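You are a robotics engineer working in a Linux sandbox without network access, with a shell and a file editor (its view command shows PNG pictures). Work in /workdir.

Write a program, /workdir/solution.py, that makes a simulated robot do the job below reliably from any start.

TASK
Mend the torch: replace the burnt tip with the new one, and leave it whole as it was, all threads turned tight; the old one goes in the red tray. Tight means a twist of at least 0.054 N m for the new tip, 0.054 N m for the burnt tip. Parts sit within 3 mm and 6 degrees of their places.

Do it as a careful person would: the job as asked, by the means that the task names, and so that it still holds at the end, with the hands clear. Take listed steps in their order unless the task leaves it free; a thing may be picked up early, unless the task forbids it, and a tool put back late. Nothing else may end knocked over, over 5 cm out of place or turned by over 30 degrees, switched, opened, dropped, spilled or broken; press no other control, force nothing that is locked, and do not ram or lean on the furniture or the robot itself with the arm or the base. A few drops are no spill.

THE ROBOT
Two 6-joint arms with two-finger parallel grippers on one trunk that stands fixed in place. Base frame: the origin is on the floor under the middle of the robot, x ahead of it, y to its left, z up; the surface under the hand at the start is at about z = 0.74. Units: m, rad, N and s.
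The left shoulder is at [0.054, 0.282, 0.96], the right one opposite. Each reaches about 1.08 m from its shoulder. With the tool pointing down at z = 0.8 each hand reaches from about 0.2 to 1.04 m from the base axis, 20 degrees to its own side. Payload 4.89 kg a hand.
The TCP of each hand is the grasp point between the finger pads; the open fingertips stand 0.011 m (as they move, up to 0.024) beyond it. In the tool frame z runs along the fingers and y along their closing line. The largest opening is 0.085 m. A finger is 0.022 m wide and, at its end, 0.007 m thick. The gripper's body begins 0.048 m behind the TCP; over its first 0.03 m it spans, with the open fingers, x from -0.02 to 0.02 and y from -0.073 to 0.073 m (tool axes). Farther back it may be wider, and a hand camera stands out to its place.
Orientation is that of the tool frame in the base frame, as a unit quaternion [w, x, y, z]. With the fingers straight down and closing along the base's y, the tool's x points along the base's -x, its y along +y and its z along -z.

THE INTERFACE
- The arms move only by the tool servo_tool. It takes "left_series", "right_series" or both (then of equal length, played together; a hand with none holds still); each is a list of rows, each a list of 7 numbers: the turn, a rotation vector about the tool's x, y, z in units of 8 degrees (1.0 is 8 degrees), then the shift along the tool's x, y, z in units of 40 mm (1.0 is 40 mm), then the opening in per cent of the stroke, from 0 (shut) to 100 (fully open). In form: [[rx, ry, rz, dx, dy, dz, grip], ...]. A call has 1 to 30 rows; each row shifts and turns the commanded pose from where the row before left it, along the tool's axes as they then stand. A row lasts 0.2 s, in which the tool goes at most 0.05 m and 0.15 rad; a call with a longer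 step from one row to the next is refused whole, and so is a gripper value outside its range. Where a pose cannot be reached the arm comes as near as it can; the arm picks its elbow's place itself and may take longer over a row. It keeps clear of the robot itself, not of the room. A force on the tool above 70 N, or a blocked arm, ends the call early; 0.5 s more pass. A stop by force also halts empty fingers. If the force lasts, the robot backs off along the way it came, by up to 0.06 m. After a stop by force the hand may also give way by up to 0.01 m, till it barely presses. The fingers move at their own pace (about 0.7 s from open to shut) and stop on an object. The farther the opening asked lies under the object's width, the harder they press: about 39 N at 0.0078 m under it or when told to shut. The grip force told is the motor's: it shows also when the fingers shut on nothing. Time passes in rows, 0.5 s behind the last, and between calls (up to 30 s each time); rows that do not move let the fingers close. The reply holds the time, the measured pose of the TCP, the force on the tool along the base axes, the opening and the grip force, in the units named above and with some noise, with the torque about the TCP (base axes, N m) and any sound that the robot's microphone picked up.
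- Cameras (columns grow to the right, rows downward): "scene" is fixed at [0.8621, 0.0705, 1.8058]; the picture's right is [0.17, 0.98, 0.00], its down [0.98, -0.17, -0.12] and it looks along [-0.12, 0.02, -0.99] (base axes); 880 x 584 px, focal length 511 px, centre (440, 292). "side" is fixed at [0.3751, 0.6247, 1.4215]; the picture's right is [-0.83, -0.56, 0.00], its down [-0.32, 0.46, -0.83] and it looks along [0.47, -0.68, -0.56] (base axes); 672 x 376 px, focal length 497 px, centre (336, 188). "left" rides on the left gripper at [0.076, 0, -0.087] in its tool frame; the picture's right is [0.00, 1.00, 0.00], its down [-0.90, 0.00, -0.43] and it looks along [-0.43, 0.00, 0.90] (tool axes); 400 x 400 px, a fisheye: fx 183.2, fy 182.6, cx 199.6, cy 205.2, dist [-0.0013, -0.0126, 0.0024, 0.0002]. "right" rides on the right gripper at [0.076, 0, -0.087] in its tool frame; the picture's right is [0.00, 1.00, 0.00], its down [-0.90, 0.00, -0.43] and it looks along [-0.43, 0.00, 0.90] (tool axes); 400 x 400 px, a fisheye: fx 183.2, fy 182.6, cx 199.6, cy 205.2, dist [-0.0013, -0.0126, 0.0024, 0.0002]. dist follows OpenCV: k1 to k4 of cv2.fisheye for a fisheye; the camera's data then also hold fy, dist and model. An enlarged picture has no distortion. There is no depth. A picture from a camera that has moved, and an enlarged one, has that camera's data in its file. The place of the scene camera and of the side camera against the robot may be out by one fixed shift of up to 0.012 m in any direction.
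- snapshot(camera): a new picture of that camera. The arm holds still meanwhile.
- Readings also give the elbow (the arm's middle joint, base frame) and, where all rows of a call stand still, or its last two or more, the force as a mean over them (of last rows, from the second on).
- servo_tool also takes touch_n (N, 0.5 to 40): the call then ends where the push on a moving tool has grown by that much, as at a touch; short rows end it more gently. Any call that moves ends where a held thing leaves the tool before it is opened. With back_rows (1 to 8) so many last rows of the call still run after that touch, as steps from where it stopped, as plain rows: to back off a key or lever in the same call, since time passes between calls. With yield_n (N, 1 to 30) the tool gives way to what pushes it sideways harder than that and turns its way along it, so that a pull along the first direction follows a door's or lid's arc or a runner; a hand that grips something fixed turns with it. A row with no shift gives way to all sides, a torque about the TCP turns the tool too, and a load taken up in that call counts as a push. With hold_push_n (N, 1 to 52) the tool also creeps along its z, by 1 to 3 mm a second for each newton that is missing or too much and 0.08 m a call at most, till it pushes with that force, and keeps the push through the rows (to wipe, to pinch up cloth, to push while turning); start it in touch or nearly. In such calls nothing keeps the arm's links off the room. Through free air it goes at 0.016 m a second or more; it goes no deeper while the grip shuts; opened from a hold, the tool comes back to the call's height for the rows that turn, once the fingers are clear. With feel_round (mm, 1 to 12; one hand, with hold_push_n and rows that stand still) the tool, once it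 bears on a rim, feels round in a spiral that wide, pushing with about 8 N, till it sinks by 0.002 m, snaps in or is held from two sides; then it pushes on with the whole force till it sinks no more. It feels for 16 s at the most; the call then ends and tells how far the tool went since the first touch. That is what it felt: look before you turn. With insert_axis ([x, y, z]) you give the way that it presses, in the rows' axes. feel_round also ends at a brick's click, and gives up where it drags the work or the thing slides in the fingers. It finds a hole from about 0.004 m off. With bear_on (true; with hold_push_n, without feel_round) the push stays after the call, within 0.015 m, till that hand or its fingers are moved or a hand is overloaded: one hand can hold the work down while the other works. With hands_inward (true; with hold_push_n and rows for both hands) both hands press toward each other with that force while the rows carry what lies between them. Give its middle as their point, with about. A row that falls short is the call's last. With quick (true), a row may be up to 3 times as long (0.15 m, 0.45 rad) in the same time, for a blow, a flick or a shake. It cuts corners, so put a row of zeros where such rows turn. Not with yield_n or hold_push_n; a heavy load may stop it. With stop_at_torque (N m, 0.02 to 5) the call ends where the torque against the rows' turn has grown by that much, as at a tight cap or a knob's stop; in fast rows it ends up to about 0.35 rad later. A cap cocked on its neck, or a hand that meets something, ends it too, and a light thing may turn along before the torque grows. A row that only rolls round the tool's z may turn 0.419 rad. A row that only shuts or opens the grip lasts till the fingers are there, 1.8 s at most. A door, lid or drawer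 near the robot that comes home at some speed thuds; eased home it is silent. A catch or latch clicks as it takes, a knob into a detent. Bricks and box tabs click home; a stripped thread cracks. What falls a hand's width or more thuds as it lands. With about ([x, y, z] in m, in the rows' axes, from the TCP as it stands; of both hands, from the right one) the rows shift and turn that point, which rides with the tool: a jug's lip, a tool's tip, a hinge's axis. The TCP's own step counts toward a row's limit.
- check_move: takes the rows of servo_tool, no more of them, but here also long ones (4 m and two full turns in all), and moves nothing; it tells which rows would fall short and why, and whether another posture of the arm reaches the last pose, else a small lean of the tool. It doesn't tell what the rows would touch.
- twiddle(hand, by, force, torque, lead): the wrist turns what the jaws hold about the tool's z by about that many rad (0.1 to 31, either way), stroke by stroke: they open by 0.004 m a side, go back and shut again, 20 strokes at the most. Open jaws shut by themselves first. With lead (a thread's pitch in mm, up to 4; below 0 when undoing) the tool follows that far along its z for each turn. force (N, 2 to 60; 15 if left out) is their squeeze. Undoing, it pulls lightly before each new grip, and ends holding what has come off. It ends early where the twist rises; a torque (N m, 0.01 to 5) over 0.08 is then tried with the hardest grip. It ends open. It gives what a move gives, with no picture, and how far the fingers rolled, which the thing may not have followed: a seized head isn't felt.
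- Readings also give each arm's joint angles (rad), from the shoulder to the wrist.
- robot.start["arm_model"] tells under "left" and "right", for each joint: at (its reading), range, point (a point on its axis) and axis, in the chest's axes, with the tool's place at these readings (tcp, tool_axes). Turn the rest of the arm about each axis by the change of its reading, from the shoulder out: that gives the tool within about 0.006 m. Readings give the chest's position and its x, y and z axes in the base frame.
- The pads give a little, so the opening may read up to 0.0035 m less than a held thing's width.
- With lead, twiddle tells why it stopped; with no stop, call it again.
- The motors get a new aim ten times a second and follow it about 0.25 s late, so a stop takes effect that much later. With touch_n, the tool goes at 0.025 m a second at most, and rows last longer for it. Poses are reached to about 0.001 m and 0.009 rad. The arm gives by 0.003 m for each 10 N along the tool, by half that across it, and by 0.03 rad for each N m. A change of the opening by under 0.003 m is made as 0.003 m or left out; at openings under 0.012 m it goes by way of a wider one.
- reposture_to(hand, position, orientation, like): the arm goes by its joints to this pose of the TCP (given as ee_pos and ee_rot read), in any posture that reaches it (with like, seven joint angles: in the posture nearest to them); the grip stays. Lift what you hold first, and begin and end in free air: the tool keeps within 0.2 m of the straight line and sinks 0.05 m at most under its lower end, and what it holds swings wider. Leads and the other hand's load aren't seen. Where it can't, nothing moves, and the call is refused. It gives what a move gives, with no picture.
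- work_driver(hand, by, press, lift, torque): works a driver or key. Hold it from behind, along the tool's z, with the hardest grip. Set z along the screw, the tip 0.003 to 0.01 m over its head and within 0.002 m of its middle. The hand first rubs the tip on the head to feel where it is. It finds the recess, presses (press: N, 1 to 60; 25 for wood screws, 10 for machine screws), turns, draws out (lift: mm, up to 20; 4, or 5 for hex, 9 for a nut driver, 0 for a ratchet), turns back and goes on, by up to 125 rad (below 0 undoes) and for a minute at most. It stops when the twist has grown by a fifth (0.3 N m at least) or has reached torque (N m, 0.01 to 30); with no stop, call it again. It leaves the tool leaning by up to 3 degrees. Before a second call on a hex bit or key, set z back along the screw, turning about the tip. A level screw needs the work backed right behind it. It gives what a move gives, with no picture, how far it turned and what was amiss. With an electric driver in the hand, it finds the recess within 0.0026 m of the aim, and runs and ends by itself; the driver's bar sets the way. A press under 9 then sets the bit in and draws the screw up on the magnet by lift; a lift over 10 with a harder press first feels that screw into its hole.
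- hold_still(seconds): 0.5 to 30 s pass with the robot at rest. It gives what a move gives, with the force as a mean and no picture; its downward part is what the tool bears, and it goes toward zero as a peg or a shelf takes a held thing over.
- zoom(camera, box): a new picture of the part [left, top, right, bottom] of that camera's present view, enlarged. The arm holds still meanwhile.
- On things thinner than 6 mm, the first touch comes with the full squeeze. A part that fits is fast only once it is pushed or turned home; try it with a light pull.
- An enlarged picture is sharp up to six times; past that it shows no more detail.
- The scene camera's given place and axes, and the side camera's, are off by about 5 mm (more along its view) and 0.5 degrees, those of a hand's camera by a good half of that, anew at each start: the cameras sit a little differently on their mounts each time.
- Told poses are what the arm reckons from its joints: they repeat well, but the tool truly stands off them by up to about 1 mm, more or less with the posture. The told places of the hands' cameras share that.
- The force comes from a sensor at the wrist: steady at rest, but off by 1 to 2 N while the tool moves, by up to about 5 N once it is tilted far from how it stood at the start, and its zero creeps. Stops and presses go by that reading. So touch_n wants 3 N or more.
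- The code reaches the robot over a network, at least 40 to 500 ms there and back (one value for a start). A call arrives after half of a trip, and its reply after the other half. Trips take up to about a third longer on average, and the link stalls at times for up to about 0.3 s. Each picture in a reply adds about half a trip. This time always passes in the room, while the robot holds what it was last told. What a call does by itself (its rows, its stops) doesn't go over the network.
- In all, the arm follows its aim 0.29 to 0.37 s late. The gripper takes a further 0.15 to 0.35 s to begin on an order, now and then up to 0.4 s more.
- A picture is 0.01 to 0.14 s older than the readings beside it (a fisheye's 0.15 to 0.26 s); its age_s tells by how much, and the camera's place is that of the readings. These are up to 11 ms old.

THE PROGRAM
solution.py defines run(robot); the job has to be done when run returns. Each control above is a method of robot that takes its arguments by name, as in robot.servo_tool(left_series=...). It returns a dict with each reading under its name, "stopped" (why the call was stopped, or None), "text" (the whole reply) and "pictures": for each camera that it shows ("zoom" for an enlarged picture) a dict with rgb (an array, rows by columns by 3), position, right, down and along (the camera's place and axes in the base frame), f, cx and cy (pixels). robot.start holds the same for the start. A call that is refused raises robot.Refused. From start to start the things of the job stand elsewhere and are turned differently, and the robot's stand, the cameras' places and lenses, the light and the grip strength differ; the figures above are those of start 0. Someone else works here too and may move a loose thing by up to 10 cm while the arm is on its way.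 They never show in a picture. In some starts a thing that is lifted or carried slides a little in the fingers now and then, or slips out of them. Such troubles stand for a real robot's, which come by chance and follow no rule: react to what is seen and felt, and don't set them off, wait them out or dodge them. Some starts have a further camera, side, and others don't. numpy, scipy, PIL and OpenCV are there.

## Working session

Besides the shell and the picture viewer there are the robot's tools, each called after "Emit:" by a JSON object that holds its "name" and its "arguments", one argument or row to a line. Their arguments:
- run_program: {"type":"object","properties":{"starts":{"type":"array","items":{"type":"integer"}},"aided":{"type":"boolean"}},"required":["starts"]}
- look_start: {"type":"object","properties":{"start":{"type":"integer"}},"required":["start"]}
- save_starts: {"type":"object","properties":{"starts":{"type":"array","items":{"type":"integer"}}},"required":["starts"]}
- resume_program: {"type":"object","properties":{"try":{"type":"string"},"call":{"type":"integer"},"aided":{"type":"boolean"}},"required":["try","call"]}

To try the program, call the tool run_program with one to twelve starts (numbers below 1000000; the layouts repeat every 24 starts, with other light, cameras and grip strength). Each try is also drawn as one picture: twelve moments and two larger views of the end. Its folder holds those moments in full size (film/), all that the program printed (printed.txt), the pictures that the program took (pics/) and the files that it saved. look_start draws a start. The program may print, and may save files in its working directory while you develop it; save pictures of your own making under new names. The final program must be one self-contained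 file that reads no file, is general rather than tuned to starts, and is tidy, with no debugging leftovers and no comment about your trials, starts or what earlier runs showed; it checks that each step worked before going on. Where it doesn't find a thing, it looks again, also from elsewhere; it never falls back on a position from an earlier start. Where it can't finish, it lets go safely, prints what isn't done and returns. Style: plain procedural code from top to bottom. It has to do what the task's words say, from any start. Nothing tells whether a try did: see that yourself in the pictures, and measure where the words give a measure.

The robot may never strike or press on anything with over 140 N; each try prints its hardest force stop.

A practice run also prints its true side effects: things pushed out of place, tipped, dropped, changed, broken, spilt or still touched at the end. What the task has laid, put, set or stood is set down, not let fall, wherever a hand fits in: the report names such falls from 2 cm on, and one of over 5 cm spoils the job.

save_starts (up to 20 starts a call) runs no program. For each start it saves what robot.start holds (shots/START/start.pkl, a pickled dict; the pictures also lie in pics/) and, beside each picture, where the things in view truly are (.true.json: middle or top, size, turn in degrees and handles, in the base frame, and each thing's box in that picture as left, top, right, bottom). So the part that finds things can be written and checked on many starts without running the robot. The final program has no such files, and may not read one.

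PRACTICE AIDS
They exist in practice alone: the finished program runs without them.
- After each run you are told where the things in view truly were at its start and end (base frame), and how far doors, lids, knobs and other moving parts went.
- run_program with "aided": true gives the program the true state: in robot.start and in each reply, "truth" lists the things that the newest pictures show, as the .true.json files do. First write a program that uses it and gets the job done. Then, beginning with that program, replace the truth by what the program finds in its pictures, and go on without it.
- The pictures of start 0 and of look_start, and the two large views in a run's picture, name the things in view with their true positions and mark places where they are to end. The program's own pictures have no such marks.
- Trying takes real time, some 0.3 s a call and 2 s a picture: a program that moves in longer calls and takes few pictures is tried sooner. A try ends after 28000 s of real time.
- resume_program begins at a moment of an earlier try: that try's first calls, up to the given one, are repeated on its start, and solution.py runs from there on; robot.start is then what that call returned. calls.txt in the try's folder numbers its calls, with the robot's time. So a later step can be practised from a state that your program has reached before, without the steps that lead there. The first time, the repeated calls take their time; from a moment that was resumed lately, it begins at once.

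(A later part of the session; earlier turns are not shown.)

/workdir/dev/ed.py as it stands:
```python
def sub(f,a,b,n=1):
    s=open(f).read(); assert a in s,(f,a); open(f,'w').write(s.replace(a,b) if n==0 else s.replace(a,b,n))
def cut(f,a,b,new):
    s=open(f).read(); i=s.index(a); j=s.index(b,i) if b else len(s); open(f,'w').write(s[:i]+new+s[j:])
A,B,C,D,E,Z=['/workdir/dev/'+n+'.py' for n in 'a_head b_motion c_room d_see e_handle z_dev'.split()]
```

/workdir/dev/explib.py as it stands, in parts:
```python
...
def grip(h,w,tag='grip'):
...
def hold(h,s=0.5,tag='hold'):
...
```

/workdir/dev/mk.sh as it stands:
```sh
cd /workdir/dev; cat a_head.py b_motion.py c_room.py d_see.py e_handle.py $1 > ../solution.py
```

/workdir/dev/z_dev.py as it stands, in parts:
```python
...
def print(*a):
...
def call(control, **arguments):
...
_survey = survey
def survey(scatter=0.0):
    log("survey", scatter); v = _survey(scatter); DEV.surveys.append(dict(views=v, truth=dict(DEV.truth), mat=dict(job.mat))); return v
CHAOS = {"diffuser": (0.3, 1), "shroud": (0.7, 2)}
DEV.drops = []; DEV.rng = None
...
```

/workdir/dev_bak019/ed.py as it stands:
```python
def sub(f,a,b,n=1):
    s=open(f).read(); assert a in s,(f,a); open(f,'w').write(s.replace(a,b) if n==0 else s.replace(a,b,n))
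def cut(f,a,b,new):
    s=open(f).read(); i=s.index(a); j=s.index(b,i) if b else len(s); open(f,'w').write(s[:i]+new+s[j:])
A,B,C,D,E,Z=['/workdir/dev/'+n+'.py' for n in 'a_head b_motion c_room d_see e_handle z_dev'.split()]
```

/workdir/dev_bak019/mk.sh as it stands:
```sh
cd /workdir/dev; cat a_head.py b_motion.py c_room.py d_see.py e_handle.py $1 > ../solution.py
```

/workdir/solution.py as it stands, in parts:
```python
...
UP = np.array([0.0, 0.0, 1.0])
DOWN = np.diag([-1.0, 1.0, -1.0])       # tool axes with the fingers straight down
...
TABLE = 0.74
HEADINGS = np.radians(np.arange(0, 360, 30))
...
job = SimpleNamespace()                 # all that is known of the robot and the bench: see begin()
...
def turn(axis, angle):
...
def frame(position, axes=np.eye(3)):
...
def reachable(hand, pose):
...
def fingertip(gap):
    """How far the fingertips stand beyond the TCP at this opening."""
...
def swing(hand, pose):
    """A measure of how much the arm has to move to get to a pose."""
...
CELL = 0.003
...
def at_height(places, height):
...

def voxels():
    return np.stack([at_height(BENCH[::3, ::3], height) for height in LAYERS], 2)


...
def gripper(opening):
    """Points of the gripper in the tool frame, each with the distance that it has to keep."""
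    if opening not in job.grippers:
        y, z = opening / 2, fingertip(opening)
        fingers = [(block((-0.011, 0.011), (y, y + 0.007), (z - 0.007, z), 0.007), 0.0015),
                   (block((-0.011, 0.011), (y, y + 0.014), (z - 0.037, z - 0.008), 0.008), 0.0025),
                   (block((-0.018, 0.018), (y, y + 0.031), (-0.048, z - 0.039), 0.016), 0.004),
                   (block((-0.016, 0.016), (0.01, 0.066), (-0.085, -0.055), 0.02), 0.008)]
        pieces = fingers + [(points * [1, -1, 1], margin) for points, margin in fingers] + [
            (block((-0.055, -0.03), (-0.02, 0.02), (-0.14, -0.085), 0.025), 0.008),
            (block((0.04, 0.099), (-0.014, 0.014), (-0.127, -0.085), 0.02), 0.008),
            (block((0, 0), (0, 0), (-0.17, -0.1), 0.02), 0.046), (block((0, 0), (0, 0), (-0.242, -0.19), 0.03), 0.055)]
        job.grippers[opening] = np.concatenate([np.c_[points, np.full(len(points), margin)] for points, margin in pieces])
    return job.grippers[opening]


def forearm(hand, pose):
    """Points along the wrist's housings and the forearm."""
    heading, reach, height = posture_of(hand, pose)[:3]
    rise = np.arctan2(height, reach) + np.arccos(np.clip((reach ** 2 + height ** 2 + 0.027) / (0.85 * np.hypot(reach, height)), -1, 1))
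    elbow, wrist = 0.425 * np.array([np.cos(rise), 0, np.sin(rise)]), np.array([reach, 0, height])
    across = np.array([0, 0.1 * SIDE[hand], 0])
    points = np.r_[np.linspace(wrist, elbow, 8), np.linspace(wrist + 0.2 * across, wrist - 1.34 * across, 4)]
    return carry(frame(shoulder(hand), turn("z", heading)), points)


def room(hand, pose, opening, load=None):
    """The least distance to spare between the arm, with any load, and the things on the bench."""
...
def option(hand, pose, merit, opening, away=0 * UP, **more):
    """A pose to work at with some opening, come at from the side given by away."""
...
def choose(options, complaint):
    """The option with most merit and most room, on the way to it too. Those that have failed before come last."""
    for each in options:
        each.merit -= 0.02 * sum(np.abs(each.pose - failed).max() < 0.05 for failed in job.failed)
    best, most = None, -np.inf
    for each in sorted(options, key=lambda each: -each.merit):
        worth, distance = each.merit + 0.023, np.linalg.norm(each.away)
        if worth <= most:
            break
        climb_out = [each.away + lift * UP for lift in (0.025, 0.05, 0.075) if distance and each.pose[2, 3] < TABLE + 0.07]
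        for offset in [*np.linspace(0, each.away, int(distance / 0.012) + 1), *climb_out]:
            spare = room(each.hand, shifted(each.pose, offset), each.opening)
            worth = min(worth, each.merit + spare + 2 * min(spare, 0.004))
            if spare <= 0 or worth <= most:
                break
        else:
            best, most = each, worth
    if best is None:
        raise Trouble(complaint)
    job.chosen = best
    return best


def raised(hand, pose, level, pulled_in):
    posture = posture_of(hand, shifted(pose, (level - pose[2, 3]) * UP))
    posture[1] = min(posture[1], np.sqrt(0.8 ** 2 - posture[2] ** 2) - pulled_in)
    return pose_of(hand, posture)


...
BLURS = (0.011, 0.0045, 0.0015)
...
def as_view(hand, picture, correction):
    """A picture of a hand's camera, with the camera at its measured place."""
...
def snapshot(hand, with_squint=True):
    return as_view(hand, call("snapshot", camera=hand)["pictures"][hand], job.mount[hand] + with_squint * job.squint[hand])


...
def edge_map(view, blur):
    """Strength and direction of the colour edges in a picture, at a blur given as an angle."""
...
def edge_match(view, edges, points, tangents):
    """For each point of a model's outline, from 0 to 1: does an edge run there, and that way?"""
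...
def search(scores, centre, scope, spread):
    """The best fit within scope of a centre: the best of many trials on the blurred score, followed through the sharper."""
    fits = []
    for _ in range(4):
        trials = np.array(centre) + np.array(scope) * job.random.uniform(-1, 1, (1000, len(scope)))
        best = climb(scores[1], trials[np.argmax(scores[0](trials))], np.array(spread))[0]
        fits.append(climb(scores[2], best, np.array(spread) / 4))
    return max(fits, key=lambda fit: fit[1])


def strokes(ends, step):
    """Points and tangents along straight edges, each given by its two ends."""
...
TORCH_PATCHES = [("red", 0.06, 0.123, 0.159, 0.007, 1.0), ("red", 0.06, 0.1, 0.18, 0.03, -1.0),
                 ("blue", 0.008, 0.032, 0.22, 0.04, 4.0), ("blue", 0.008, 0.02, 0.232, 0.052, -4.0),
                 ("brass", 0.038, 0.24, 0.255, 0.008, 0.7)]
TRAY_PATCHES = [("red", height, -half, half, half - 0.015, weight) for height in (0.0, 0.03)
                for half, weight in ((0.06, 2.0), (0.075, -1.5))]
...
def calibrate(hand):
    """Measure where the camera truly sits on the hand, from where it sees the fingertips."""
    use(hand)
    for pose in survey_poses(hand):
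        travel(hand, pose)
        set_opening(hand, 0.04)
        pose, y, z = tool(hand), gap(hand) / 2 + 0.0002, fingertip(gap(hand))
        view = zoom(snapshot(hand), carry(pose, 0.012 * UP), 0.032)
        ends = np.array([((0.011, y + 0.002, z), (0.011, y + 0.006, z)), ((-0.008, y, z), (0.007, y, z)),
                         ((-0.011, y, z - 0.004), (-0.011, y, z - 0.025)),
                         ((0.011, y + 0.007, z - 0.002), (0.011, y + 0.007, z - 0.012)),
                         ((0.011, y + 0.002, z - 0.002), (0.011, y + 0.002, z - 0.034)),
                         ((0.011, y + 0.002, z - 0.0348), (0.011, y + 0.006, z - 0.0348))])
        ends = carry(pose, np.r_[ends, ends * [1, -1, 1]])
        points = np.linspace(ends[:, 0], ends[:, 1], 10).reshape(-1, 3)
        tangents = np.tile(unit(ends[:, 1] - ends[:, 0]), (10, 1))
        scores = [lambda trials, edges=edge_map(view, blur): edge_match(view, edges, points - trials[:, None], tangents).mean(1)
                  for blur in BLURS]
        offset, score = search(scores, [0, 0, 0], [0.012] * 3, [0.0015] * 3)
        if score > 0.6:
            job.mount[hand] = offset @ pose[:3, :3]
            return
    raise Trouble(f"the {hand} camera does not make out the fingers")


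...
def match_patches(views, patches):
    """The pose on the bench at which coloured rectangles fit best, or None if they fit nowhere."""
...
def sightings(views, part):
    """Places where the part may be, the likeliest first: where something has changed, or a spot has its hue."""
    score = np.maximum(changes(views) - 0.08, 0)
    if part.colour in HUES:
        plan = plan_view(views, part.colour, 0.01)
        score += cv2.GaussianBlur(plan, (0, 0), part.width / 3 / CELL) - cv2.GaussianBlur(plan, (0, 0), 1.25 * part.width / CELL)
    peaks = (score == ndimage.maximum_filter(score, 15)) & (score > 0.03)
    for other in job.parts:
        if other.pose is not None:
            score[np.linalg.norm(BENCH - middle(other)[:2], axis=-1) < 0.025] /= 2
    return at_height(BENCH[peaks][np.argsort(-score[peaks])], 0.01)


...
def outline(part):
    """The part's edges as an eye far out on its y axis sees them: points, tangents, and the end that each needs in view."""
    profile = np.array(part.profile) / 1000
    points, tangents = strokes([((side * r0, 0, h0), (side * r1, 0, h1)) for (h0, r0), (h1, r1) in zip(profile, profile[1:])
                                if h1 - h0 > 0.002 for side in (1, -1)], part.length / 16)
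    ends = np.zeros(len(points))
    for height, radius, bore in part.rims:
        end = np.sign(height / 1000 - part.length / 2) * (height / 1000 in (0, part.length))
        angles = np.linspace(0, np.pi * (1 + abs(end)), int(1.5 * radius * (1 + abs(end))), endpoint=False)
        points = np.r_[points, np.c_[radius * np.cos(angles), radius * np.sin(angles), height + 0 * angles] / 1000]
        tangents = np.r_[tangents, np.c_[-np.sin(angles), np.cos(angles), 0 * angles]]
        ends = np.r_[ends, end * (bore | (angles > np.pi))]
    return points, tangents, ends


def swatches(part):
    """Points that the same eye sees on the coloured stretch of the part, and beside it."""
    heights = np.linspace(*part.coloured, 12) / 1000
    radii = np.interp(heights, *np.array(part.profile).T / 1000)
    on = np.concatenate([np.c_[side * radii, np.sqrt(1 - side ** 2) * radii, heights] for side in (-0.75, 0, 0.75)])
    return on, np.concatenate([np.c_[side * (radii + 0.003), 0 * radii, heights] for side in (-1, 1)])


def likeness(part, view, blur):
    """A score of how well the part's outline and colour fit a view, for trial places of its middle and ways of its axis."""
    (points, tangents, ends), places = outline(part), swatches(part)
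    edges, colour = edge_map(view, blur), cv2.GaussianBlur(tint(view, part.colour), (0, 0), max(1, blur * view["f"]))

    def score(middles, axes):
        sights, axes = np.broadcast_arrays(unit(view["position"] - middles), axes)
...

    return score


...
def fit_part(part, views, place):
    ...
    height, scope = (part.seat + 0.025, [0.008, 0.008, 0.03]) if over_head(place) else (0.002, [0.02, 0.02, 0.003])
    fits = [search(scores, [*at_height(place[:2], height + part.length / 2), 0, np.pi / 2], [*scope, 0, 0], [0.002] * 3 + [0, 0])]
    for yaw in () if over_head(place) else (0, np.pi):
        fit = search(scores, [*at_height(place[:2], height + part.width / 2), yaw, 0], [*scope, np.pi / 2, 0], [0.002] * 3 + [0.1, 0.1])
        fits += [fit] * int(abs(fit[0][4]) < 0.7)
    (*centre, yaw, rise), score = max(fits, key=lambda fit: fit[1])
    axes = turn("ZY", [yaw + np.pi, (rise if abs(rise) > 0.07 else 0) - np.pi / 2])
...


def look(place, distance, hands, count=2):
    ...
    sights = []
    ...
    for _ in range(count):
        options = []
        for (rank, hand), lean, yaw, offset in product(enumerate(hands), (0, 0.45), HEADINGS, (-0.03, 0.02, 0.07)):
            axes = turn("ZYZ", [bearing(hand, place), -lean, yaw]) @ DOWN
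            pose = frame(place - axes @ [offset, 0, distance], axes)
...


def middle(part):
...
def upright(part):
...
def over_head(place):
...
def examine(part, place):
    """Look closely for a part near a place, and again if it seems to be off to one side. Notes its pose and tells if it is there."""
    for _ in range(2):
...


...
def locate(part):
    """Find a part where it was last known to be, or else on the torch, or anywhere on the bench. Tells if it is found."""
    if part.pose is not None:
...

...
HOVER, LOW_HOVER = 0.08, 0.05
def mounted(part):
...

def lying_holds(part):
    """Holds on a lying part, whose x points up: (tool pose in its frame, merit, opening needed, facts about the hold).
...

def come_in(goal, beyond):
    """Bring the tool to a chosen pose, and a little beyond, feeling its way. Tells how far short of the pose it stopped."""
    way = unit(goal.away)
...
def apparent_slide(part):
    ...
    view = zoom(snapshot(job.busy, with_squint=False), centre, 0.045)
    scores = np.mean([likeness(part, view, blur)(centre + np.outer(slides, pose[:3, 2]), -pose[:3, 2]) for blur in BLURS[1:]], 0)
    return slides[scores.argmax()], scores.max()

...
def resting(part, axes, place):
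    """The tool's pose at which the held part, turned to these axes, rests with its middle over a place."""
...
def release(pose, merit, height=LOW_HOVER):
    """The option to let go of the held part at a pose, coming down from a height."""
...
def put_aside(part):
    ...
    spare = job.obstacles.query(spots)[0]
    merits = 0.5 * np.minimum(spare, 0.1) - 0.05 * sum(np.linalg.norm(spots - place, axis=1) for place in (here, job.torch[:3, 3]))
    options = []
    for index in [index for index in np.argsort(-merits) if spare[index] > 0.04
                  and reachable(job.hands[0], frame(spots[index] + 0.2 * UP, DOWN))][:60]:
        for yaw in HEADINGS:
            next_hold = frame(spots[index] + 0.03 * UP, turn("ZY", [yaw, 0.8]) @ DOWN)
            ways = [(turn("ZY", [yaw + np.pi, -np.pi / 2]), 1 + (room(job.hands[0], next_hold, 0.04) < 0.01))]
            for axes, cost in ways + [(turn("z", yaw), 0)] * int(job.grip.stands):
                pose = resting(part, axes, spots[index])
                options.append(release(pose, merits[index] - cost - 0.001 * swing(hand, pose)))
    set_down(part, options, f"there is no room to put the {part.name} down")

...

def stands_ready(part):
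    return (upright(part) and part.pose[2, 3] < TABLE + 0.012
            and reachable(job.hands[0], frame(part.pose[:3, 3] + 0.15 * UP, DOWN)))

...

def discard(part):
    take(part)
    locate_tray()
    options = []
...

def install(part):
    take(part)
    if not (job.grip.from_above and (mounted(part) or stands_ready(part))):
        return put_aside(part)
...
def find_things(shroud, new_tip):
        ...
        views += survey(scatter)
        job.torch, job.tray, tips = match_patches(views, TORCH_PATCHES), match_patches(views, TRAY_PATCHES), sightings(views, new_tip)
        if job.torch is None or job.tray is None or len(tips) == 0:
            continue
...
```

```bash
cd /workdir; cat > /tmp/e.py <<'EOF'
exec(open('/workdir/dev/ed.py').read())
sub(C,'''        job.grippers[opening] = np.concatenate([np.c_[points, np.full(len(points), margin)] for points, margin in pieces])
''','''        job.grippers[opening] = np.array([[*point, margin] for points, margin in pieces for point in points])
''')
sub(C,'''    rise = np.arctan2(height, reach) + np.arccos(np.clip((reach ** 2 + height ** 2 + 0.027) / (0.85 * np.hypot(reach, height)), -1, 1))
''','''    stretch = np.hypot(reach, height)
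    rise = np.arctan2(height, reach) + np.arccos(np.clip((stretch ** 2 + 0.027) / (0.85 * stretch), -1, 1))
''')
sub(C,'''        climb_out = [each.away + lift * UP for lift in (0.025, 0.05, 0.075) if distance and each.pose[2, 3] < TABLE + 0.07]
''','''        low = distance > 0 and each.pose[2, 3] < TABLE + 0.07
        climb_out = [each.away + lift * UP for lift in (0.025, 0.05, 0.075) if low]
''')
sub(C,'''def raised(hand, pose, level, pulled_in):
''','''def raised(hand, pose, level, pulled_in):
    """A pose lifted to a level, and drawn toward the shoulder as far as the arm's reach asks, or more."""
''')
sub(C,'''def voxels():
''','''def voxels():
    """The middles of the cells that the space over the bench is parted into."""
''')
sub(D,'''    return as_view(hand, call("snapshot", camera=hand)["pictures"][hand], job.mount[hand] + with_squint * job.squint[hand])
''','''    correction = job.mount[hand] + with_squint * job.squint[hand]
    return as_view(hand, call("snapshot", camera=hand)["pictures"][hand], correction)
''')
sub(D,'''"""The best fit within scope of a centre: the best of many trials on the blurred score, followed through the sharper."""''','''"""The best fit within scope of a centre: found on the most blurred score, followed through the sharper ones."""''')
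sub(D,'''        scores = [lambda trials, edges=edge_map(view, blur): edge_match(view, edges, points - trials[:, None], tangents).mean(1)
                  for blur in BLURS]
''','''        scores = [lambda trials, edges=edge_map(view, blur):
                  edge_match(view, edges, points - trials[:, None], tangents).mean(1) for blur in BLURS]
''')
sub(D,'''        score += cv2.GaussianBlur(plan, (0, 0), part.width / 3 / CELL) - cv2.GaussianBlur(plan, (0, 0), 1.25 * part.width / CELL)
''','''        spot, around = (cv2.GaussianBlur(plan, (0, 0), size * part.width / CELL) for size in (1 / 3, 1.25))
        score += spot - around
''')
sub(D,'''"""The part's edges as an eye far out on its y axis sees them: points, tangents, and the end that each needs in view."""''','''"""The part's edges as seen from far out on its y axis: points, tangents, and the end that each needs in view."""''')
sub(D,'''    points, tangents = strokes([((side * r0, 0, h0), (side * r1, 0, h1)) for (h0, r0), (h1, r1) in zip(profile, profile[1:])
                                if h1 - h0 > 0.002 for side in (1, -1)], part.length / 16)
''','''    flanks = [((side * r0, 0, h0), (side * r1, 0, h1)) for (h0, r0), (h1, r1) in zip(profile, profile[1:])
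              if h1 - h0 > 0.002 for side in (1, -1)]
    points, tangents = strokes(flanks, part.length / 16)
''')
sub(D,'"""Points that the same eye sees on the coloured stretch of the part, and beside it."""','"""Points on the coloured stretch of the part, and beside it, as seen from there."""')
sub(D,'''"""A score of how well the part's outline and colour fit a view, for trial places of its middle and ways of its axis."""''','''"""A function that scores how well the part's outline and colour fit a view, for trial middles and axes."""''')
sub(D,'''    fits = [search(scores, [*at_height(place[:2], height + part.length / 2), 0, np.pi / 2], [*scope, 0, 0], [0.002] * 3 + [0, 0])]
    for yaw in () if over_head(place) else (0, np.pi):
        fit = search(scores, [*at_height(place[:2], height + part.width / 2), yaw, 0], [*scope, np.pi / 2, 0], [0.002] * 3 + [0.1, 0.1])
        fits += [fit] * int(abs(fit[0][4]) < 0.7)
''','''    standing, lying = (at_height(place[:2], height + size / 2) for size in (part.length, part.width))
    fits = [search(scores, [*standing, 0, np.pi / 2], [*scope, 0, 0], [0.002] * 3 + [0, 0])]
    for yaw in () if over_head(place) else (0, np.pi):
        fit = search(scores, [*lying, yaw, 0], [*scope, np.pi / 2, 0], [0.002] * 3 + [0.1, 0.1])
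        if abs(fit[0][4]) < 0.7:
            fits.append(fit)
''')
sub(D,'''"""Look closely for a part near a place, and again if it seems to be off to one side. Notes its pose and tells if it is there."""''','''"""Look closely for a part near a place, and again if it seems off to one side. Notes its pose if it is there."""''')
sub(D,'''"""Find a part where it was last known to be, or else on the torch, or anywhere on the bench. Tells if it is found."""''','''"""Look for a part where it was last known to be, on the torch, and all over the bench. Tells if it is found."""''')
sub(D,'''def survey(scatter=0.0):
''','''def survey(scatter=0.0):
    """Wide views of the bench by both hands, from the usual places or from others scattered round them."""
''')
cut(E,'def lying_holds(part):','def come_in','''def hold(pose, merit, span, width=None, in_part=None, stands=False, from_above=False):
    """A way to hold a part, given the tool's pose in the part's frame.

    span: the opening once the fingers have shut        width: the opening that they need on the way
    in_part: the tool's pose in that frame after they have shut, if that turns the part
    stands: can the part be stood on end from this hold?
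    """
    facts = dict(in_hand=np.linalg.inv(pose if in_part is None else in_part), span=span, stands=stands,
                 from_above=from_above)
    return pose, merit, width or span, facts


def lying_holds(part):
    """Holds on a lying part, whose x points up.

    From a plain slanted one it can be stood on end. The random ones, rolled, askew or end to end, are for tight places.
    """
    station = max(0.0205, part.length / 2 - 0.002)
    plain = [(slant, 0, 0, 0, 0.37) for slant in (0.87, 0.78, 0, -0.5)]
    odd = job.random.uniform((-0.95, -0.014, -0.17, -0.5, 0.25), (0.95, 0.014, 0.17, 0.5, 0.37), (400, 5))
    for (slant, along, roll, skew, depth), flip in product([*plain, *odd], (0, np.pi)):
        axes, steepness = turn("y", -np.pi / 2 - slant), max(0, 1 - abs(slant) / 0.7)
        lowest_edge = np.array([-depth * part.width, 0, 0.011 * np.sign(slant) * steepness])
        fingertips = frame(lowest_edge - 0.011 * np.sign(slant) * axes[:, 0], axes @ turn("z", flip))
        merit = 0.03 * depth - 0.3 * abs(along) - 0.02 * abs(skew)
        across, origin = fingertips @ frame(-fingertip(part.width) * UP), frame((station + along) * UP)
        stands = slant > 0.7 and along == 0 and abs(part.pose[2, 2]) < 0.01
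        yield hold(origin @ frame(0, turn("xz", [skew, roll])) @ across, merit + 0.015 * stands - 0.02 * abs(roll),
                   part.width, part.width + 0.026 * abs(skew), origin @ across, stands)
        crosswise = frame(part.length / 2 * UP, turn("x", np.pi / 2 + 0.6 * skew)) @ frame(0.4 * along * steepness * UP)
        yield hold(crosswise @ fingertips @ frame(-fingertip(part.length) * UP), merit - 0.01, part.length)


def standing_holds(part):
    """Holds on a standing part: straight from above or, for tight places on the bench, slanted."""
    for yaw in HEADINGS:
        yield hold(frame(part.hold * UP, turn("z", yaw) @ DOWN), 0, part.width, stands=True, from_above=True)
        for slant in () if mounted(part) else (-0.8, -0.5, -0.25, 0.25, 0.5, 0.8):
            pads = frame(0.6 * part.length * UP, turn("ZY", [yaw, slant]) @ DOWN)
            yield hold(pads @ frame(-0.014 * UP), -0.03, part.width, stands=True)


def grasps(part):
    """All the ways to take a part: by either hand, from above or along the fingers, opened wide or just enough."""
    holds, distance = (standing_holds(part), HOVER) if upright(part) else (lying_holds(part), LOW_HOVER)
    hands = job.hands[:1] if mounted(part) else job.hands
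    for (in_part, merit, width, facts), (rank, hand) in product(holds, enumerate(hands)):
        pose = part.pose @ in_part
        if reachable(hand, pose):
            merit -= 0.006 * rank + 0.0005 * swing(hand, pose)
            back = -pose[:3, 2]
            for cost, slack, away in ((0, 0.016, UP), (0.003, 0.016, back), (0.005, 0.008, UP), (0.008, 0.008, back)):
                yield option(hand, pose, merit - cost, width + slack, distance * away, **facts)


''')
sub(E,'''"""Bring the tool to a chosen pose, and a little beyond, feeling its way. Tells how far short of the pose it stopped."""''','''"""Bring the tool to a chosen pose and a little beyond, feeling its way. Tells how far short of it it stopped."""''')
sub(E,'''    scores = np.mean([likeness(part, view, blur)(centre + np.outer(slides, pose[:3, 2]), -pose[:3, 2]) for blur in BLURS[1:]], 0)
''','''    middles = centre + np.outer(slides, pose[:3, 2])
    scores = np.mean([likeness(part, view, blur)(middles, -pose[:3, 2]) for blur in BLURS[1:]], 0)
''')
sub(E,'''    merits = 0.5 * np.minimum(spare, 0.1) - 0.05 * sum(np.linalg.norm(spots - place, axis=1) for place in (here, job.torch[:3, 3]))
    options = []
    for index in [index for index in np.argsort(-merits) if spare[index] > 0.04
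                  and reachable(job.hands[0], frame(spots[index] + 0.2 * UP, DOWN))][:60]:
        for yaw in HEADINGS:
            next_hold = frame(spots[index] + 0.03 * UP, turn("ZY", [yaw, 0.8]) @ DOWN)
            ways = [(turn("ZY", [yaw + np.pi, -np.pi / 2]), 1 + (room(job.hands[0], next_hold, 0.04) < 0.01))]
            for axes, cost in ways + [(turn("z", yaw), 0)] * int(job.grip.stands):
                pose = resting(part, axes, spots[index])
                options.append(release(pose, merits[index] - cost - 0.001 * swing(hand, pose)))
''','''    detours = sum(np.linalg.norm(spots - place, axis=1) for place in (here, job.torch[:3, 3]))
    merits = 0.5 * np.minimum(spare, 0.1) - 0.05 * detours
    open_spots = [index for index in np.argsort(-merits)
                  if spare[index] > 0.04 and reachable(job.hands[0], frame(spots[index] + 0.2 * UP, DOWN))]
    options = []
    for index, yaw in product(open_spots[:60], HEADINGS):
        next_hold = frame(spots[index] + 0.03 * UP, turn("ZY", [yaw, 0.8]) @ DOWN)
        ways = [(turn("ZY", [yaw + np.pi, -np.pi / 2]), 1 if room(job.hands[0], next_hold, 0.04) > 0.01 else 2)]
        if job.grip.stands:
            ways.append((turn("z", yaw), 0))
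        for axes, cost in ways:
            pose = resting(part, axes, spots[index])
            options.append(release(pose, merits[index] - cost - 0.001 * swing(hand, pose)))
''')
sub(E,'''    options = []
    for x, y, yaw, lean, spin in product((0, -0.015, 0.015), (0, -0.008, 0.008), HEADINGS, (0.5, np.pi / 2), HEADINGS[::3]):
''','''    options, places = [], product((0, -0.015, 0.015), (0, -0.008, 0.008))
    for (x, y), yaw, lean, spin in product(places, HEADINGS, (0.5, np.pi / 2), HEADINGS[::3]):
''')
sub(E,'''        job.torch, job.tray, tips = match_patches(views, TORCH_PATCHES), match_patches(views, TRAY_PATCHES), sightings(views, new_tip)
''','''        job.torch, job.tray = match_patches(views, TORCH_PATCHES), match_patches(views, TRAY_PATCHES)
        tips = sightings(views, new_tip)
''')
sub(E,'''def discard(part):
''','''def discard(part):
    """Take a part and lower it into the tray, leaning or lying, so that it comes to rest near the middle."""
''')
sub(E,'''def install(part):
''','''def install(part):
    """Take a part and seat it on the torch; a tip is screwed tight. If the hold won't do, stand the part up first."""
''')
sub(E,'''def stands_ready(part):
''','''def stands_ready(part):
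    """Does the part stand on the bench, where the hand that works on the torch can take it?"""
''')
sub(Z,'CHAOS = {"diffuser": (0.3, 1), "shroud": (0.7, 2)}','CHAOS = {}')
EOF
python /tmp/e.py; sh dev/mk.sh; awk 'length>120' solution.py; python - <<'EOF'
import ast,builtins
t=ast.parse(open('/workdir/solution.py').read())
defs={n.name for n in t.body if isinstance(n,(ast.FunctionDef,ast.ClassDef))}|{x.id for n in t.body if isinstance(n,ast.Assign) for tg in n.targets for x in ast.walk(tg) if isinstance(x,ast.Name)}
used={n.id for n in ast.walk(t) if isinstance(n,ast.Name) and isinstance(n.ctx,ast.Load)}
print('unused',defs-used)
for f in t.body:
    if isinstance(f,ast.FunctionDef):
        loc={n.id for n in ast.walk(f) if isinstance(n,ast.Name) and isinstance(n.ctx,ast.Store)}|{a.arg for n in ast.walk(f) if isinstance(n,ast.arguments) for a in n.args+([n.kwarg] if n.kwarg else [])}|{n.name for n in ast.walk(f) if isinstance(n,(ast.FunctionDef,ast.ExceptHandler)) and n is not f}
        if loc&defs: print('shadow',f.name,loc&defs)
        u={n.id for n in ast.walk(f) if isinstance(n,ast.Name)}-loc-defs-set(dir(builtins))-{'np','cv2','ndimage','cKDTree','Rotation','product','SimpleNamespace','suppress'}
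        if u: print('undef',f.name,u)
EOF
sh dev/mk.sh z_dev.py; cp -r dev dev_bak028
```

```text
unused {'run'}
shadow fingertip {'gap'}
```

Emit:
{"name": "run_program", "arguments": {
  "starts": [28,29,30,31,32,33,34,35,36,37],
  "aided": true
}}

```text
start 28: the program ran to its end; ended at 983 s after 429 calls; force stops 1, the hardest at 81 N; side effects: none; picture: runs/028_start28/film.png
truly, at the start (base frame, m): gas diffuser middle [0.585, 0.07, 0.87], turned -90.0 degrees; new tip middle [0.583, 0.091, 0.746], turned 22.0 degrees; torch shroud middle [0.585, 0.07, 0.87], turned -90.0 degrees; burnt tip middle [0.585, 0.07, 0.879], turned -90.0 degrees; red tray top [0.47, 0.214, 0.744], turned 91.0 degrees; upright square tube middle [0.695, 0.395, 0.785], turned -90.0 degrees; round bush middle [0.635, 0.31, 0.759], turned -90.0 degrees; round bush middle [0.575, 0.31, 0.759], turned -90.0 degrees; hexagon boss middle [0.695, 0.31, 0.764], turned -90.0 degrees; square end piece middle [0.595, 0.395, 0.75], turned -90.0 degrees; leaflet middle [0.863, -0.036, 0.873], turned -93.0 degrees
truly, at the end (base frame, m): gas diffuser middle [0.585, 0.07, 0.87], turned -79.0 degrees; new tip middle [0.585, 0.07, 0.879], turned 27.0 degrees; torch shroud middle [0.585, 0.07, 0.87], turned -75.0 degrees; burnt tip middle [0.454, 0.226, 0.75], turned -29.0 degrees; red tray top [0.47, 0.214, 0.744], turned 91.0 degrees; red tray middle [0.47, 0.214, 0.755], turned 91.0 degrees; round bush middle [0.575, 0.31, 0.759], turned -90.0 degrees
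Trying again: the left arm did not get where it was sent (stopped in row 14 (left hand): the force on the tool passed its limit at 81 N (the readings are from after the stop); the commanded pose is now the measured one)
The torch is mended.

start 29: the program ran to its end; ended at 1497 s after 515 calls; force stops 0; side effects: none; picture: runs/028_start29/film.png
truly, at the start (base frame, m): new tip middle [0.736, -0.065, 0.75], turned 140.0 degrees; torch shroud middle [0.785, 0.02, 0.87], turned -90.0 degrees; red tray top [0.813, 0.158, 0.744], turned 93.0 degrees; round bush middle [0.775, 0.26, 0.759], turned -90.0 degrees; square end piece middle [0.795, 0.345, 0.75], turned -90.0 degrees; round bush middle [0.835, 0.26, 0.759], turned -90.0 degrees; red tray middle [0.813, 0.158, 0.755], turned 93.0 degrees; upright square tube middle [0.895, 0.345, 0.785], turned -90.0 degrees
truly, at the end (base frame, m): new tip middle [0.785, 0.02, 0.879], turned -150.0 degrees; torch shroud middle [0.785, 0.02, 0.87], turned -90.0 degrees; burnt tip middle [0.8, 0.166, 0.75], turned -125.0 degrees; red tray top [0.813, 0.158, 0.744], turned 92.0 degrees
Trying again: the fingers missed the new tip
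Trying again: the fingers met something on the way to the new tip
Trying again: the fingers met something on the way to the new tip
Trying again: the fingers missed the new tip
Trying again: the fingers missed the diffuser
The torch is mended.

start 30: the program ran to its end; ended at 1224 s after 416 calls; force stops 0; side effects: none; picture: runs/028_start30/film.png
truly, at the start (base frame, m): new tip middle [0.875, -0.02, 0.754], turned -10.0 degrees; torch shroud middle [0.835, 0.07, 0.87], turned -90.0 degrees; burnt tip middle [0.835, 0.07, 0.879], turned -90.0 degrees; red tray top [0.895, 0.19, 0.744], turned -90.0 degrees
truly, at the end (base frame, m): gas diffuser middle [0.835, 0.07, 0.87], turned -90.0 degrees; new tip middle [0.835, 0.07, 0.879], turned -173.0 degrees; torch shroud middle [0.835, 0.07, 0.87], turned -90.0 degrees; burnt tip middle [0.891, 0.195, 0.75], turned 23.0 degrees; red tray top [0.895, 0.19, 0.744], turned -90.0 degrees
The torch is mended.

start 31: the program ran to its end; ended at 905 s after 385 calls; force stops 0; side effects: none; picture: runs/028_start31/film.png
truly, at the start (base frame, m): new tip middle [0.599, 0.053, 0.746], turned 9.0 degrees; torch shroud middle [0.785, 0.02, 0.87], turned -90.0 degrees; red tray top [0.87, 0.071, 0.744], turned 161.0 degrees; round bush middle [0.775, 0.26, 0.759], turned -90.0 degrees
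truly, at the end (base frame, m): gas diffuser middle [0.785, 0.02, 0.87], turned -89.0 degrees; new tip middle [0.785, 0.02, 0.879], turned 133.0 degrees; torch shroud middle [0.785, 0.02, 0.87], turned -91.0 degrees; burnt tip middle [0.874, 0.072, 0.75], turned 80.0 degrees; red tray top [0.87, 0.071, 0.744], turned 161.0 degrees
The torch is mended.

start 32: the program ran to its end; ended at 870 s after 365 calls; force stops 0; side effects: none; picture: runs/028_start32/film.png
truly, at the start (base frame, m): new tip middle [0.692, 0.081, 0.746], turned 79.0 degrees; torch shroud middle [0.835, 0.07, 0.87], turned -90.0 degrees; red tray top [0.908, 0.14, 0.744], turned 146.0 degrees
truly, at the end (base frame, m): gas diffuser middle [0.835, 0.07, 0.87], turned -103.0 degrees; new tip middle [0.835, 0.07, 0.879], turned -106.0 degrees; torch shroud middle [0.835, 0.07, 0.87], turned -60.0 degrees; burnt tip middle [0.929, 0.148, 0.75], turned -148.0 degrees; red tray top [0.908, 0.14, 0.744], turned 146.0 degrees
The torch is mended.

start 33: the program ran to its end; ended at 1029 s after 407 calls; force stops 0; side effects: none; picture: runs/028_start33/film.png
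truly, at the start (base frame, m): gas diffuser middle [0.835, 0.12, 0.87], turned -90.0 degrees; new tip middle [0.89, 0.131, 0.746], turned -95.0 degrees; torch shroud middle [0.835, 0.12, 0.87], turned -90.0 degrees; burnt tip middle [0.835, 0.12, 0.879], turned -90.0 degrees; red tray top [0.895, 0.24, 0.744], turned -90.0 degrees; round bush middle [0.825, 0.36, 0.759], turned -90.0 degrees; square end piece middle [0.845, 0.445, 0.75], turned -90.0 degrees; round bush middle [0.885, 0.36, 0.759], turned -90.0 degrees
truly, at the end (base frame, m): gas diffuser middle [0.835, 0.119, 0.87], turned -91.0 degrees; new tip middle [0.835, 0.12, 0.879], turned 120.0 degrees; torch shroud middle [0.835, 0.12, 0.87], turned -76.0 degrees; burnt tip middle [0.89, 0.246, 0.75], turned 14.0 degrees; red tray top [0.895, 0.24, 0.744], turned -90.0 degrees
Trying again: the left arm did not get where it was sent (stopped in row 15 (left hand): the held thing left the tool; the commanded pose is now the measured one)
The torch is mended.

start 34: the program ran to its end; ended at 1025 s after 409 calls; force stops 0; side effects: none; picture: runs/028_start34/film.png
truly, at the start (base frame, m): new tip middle [0.703, 0.045, 0.746], turned -1.0 degrees; torch shroud middle [0.835, -0.03, 0.87], turned -90.0 degrees; red tray top [0.895, 0.09, 0.744], turned -90.0 degrees
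truly, at the end (base frame, m): gas diffuser middle [0.836, -0.03, 0.87], turned -84.0 degrees; new tip middle [0.835, -0.03, 0.879], turned -177.0 degrees; torch shroud middle [0.835, -0.03, 0.87], turned -83.0 degrees; burnt tip middle [0.891, 0.093, 0.75], turned -165.0 degrees; red tray top [0.895, 0.09, 0.744], turned -90.0 degrees
The torch is mended.

start 35: the program ran to its end; ended at 1162 s after 426 calls; force stops 0; side effects: none; picture: runs/028_start35/film.png
truly, at the start (base frame, m): new tip middle [0.759, -0.07, 0.746], turned 94.0 degrees; torch shroud middle [0.835, -0.03, 0.87], turned -90.0 degrees; red tray top [0.895, 0.09, 0.744], turned -90.0 degrees
truly, at the end (base frame, m): new tip middle [0.835, -0.03, 0.879], turned 123.0 degrees; torch shroud middle [0.835, -0.03, 0.87], turned 6.0 degrees; burnt tip middle [0.89, 0.097, 0.75], turned 150.0 degrees; red tray top [0.895, 0.09, 0.744], turned -90.0 degrees
Trying again: the shroud met something on its way down
Trying again: the shroud met something on its way down
Trying again: the shroud met something on its way down
The torch is mended.

start 36: the program ran to its end; ended at 964 s after 392 calls; force stops 0; side effects: none; picture: runs/028_start36/film.png
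truly, at the start (base frame, m): new tip middle [0.808, 0.171, 0.746], turned -116.0 degrees; torch shroud middle [0.785, 0.02, 0.87], turned -90.0 degrees; red tray top [0.86, 0.066, 0.744], turned -101.0 degrees; round bush middle [0.775, 0.26, 0.759], turned -90.0 degrees; square end piece middle [0.795, 0.345, 0.75], turned -90.0 degrees
truly, at the end (base frame, m): new tip middle [0.785, 0.02, 0.879], turned 91.0 degrees; torch shroud middle [0.785, 0.02, 0.87], turned -68.0 degrees; burnt tip middle [0.849, 0.06, 0.75], turned 30.0 degrees; red tray top [0.86, 0.066, 0.744], turned -101.0 degrees
The torch is mended.

start 37: the program ran to its end; ended at 934 s after 404 calls; force stops 0; side effects: none; picture: runs/028_start37/film.png
truly, at the start (base frame, m): gas diffuser middle [0.735, 0.02, 0.87], turned -90.0 degrees; new tip middle [0.834, 0.003, 0.746], turned 5.0 degrees; torch shroud middle [0.735, 0.02, 0.87], turned -90.0 degrees; burnt tip middle [0.735, 0.02, 0.879], turned -90.0 degrees; red tray top [0.795, 0.14, 0.744], turned -90.0 degrees; round bush middle [0.725, 0.26, 0.759], turned -90.0 degrees; round bush middle [0.785, 0.26, 0.759], turned -90.0 degrees; square end piece middle [0.745, 0.345, 0.75], turned -90.0 degrees
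truly, at the end (base frame, m): gas diffuser middle [0.735, 0.02, 0.87], turned -90.0 degrees; new tip middle [0.735, 0.02, 0.879], turned -116.0 degrees; torch shroud middle [0.735, 0.02, 0.87], turned -90.0 degrees; burnt tip middle [0.791, 0.142, 0.75], turned -113.0 degrees; red tray top [0.795, 0.14, 0.744], turned -90.0 degrees
The torch is mended.
```

```bash
cd /workdir; ls; ls dev; wc -l dev/*.py; ls runs | tail -30
```

```text
dev
dev_bak019
dev_bak028
mont.py
pics
runs
shots
solution.py
start0
a_head.py
b_motion.py
bak017
c_room.py
d_see.py
e1.py
e2.py
e3.py
e4.py
e5.py
e6.py
e7.py
e_handle.py
ed.py
explib.py
lay.py
mk.sh
off.py
p1_motion.py
p2_rough.py
scene.py
showfit.py
showhand.py
vis0.py
x0.py
x1.py
x2.py
x3.py
z_dev.py
   53 dev/a_head.py
  143 dev/b_motion.py
  173 dev/c_room.py
  399 dev/d_see.py
   38 dev/e1.py
   23 dev/e2.py
   20 dev/e3.py
   35 dev/e4.py
   26 dev/e5.py
   16 dev/e6.py
   25 dev/e7.py
  384 dev/e_handle.py
    5 dev/ed.py
   62 dev/explib.py
   17 dev/lay.py
   19 dev/off.py
  155 dev/p1_motion.py
   95 dev/p2_rough.py
   28 dev/scene.py
    4 dev/showfit.py
    3 dev/showhand.py
   39 dev/vis0.py
   25 dev/x0.py
   17 dev/x1.py
   13 dev/x2.py
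   14 dev/x3.py
   97 dev/z_dev.py
 1928 total
022_start18
022_start22
022_start3
022_start7
022_start8
023_start11
023_start13
023_start14
023_start15
024_start15
025_start3
026_start16
026_start17
026_start19
026_start20
027_start17
027_start23
027_start24
027_start25
027_start27
028_start28
028_start29
028_start30
028_start31
028_start32
028_start33
028_start34
028_start35
028_start36
028_start37
```

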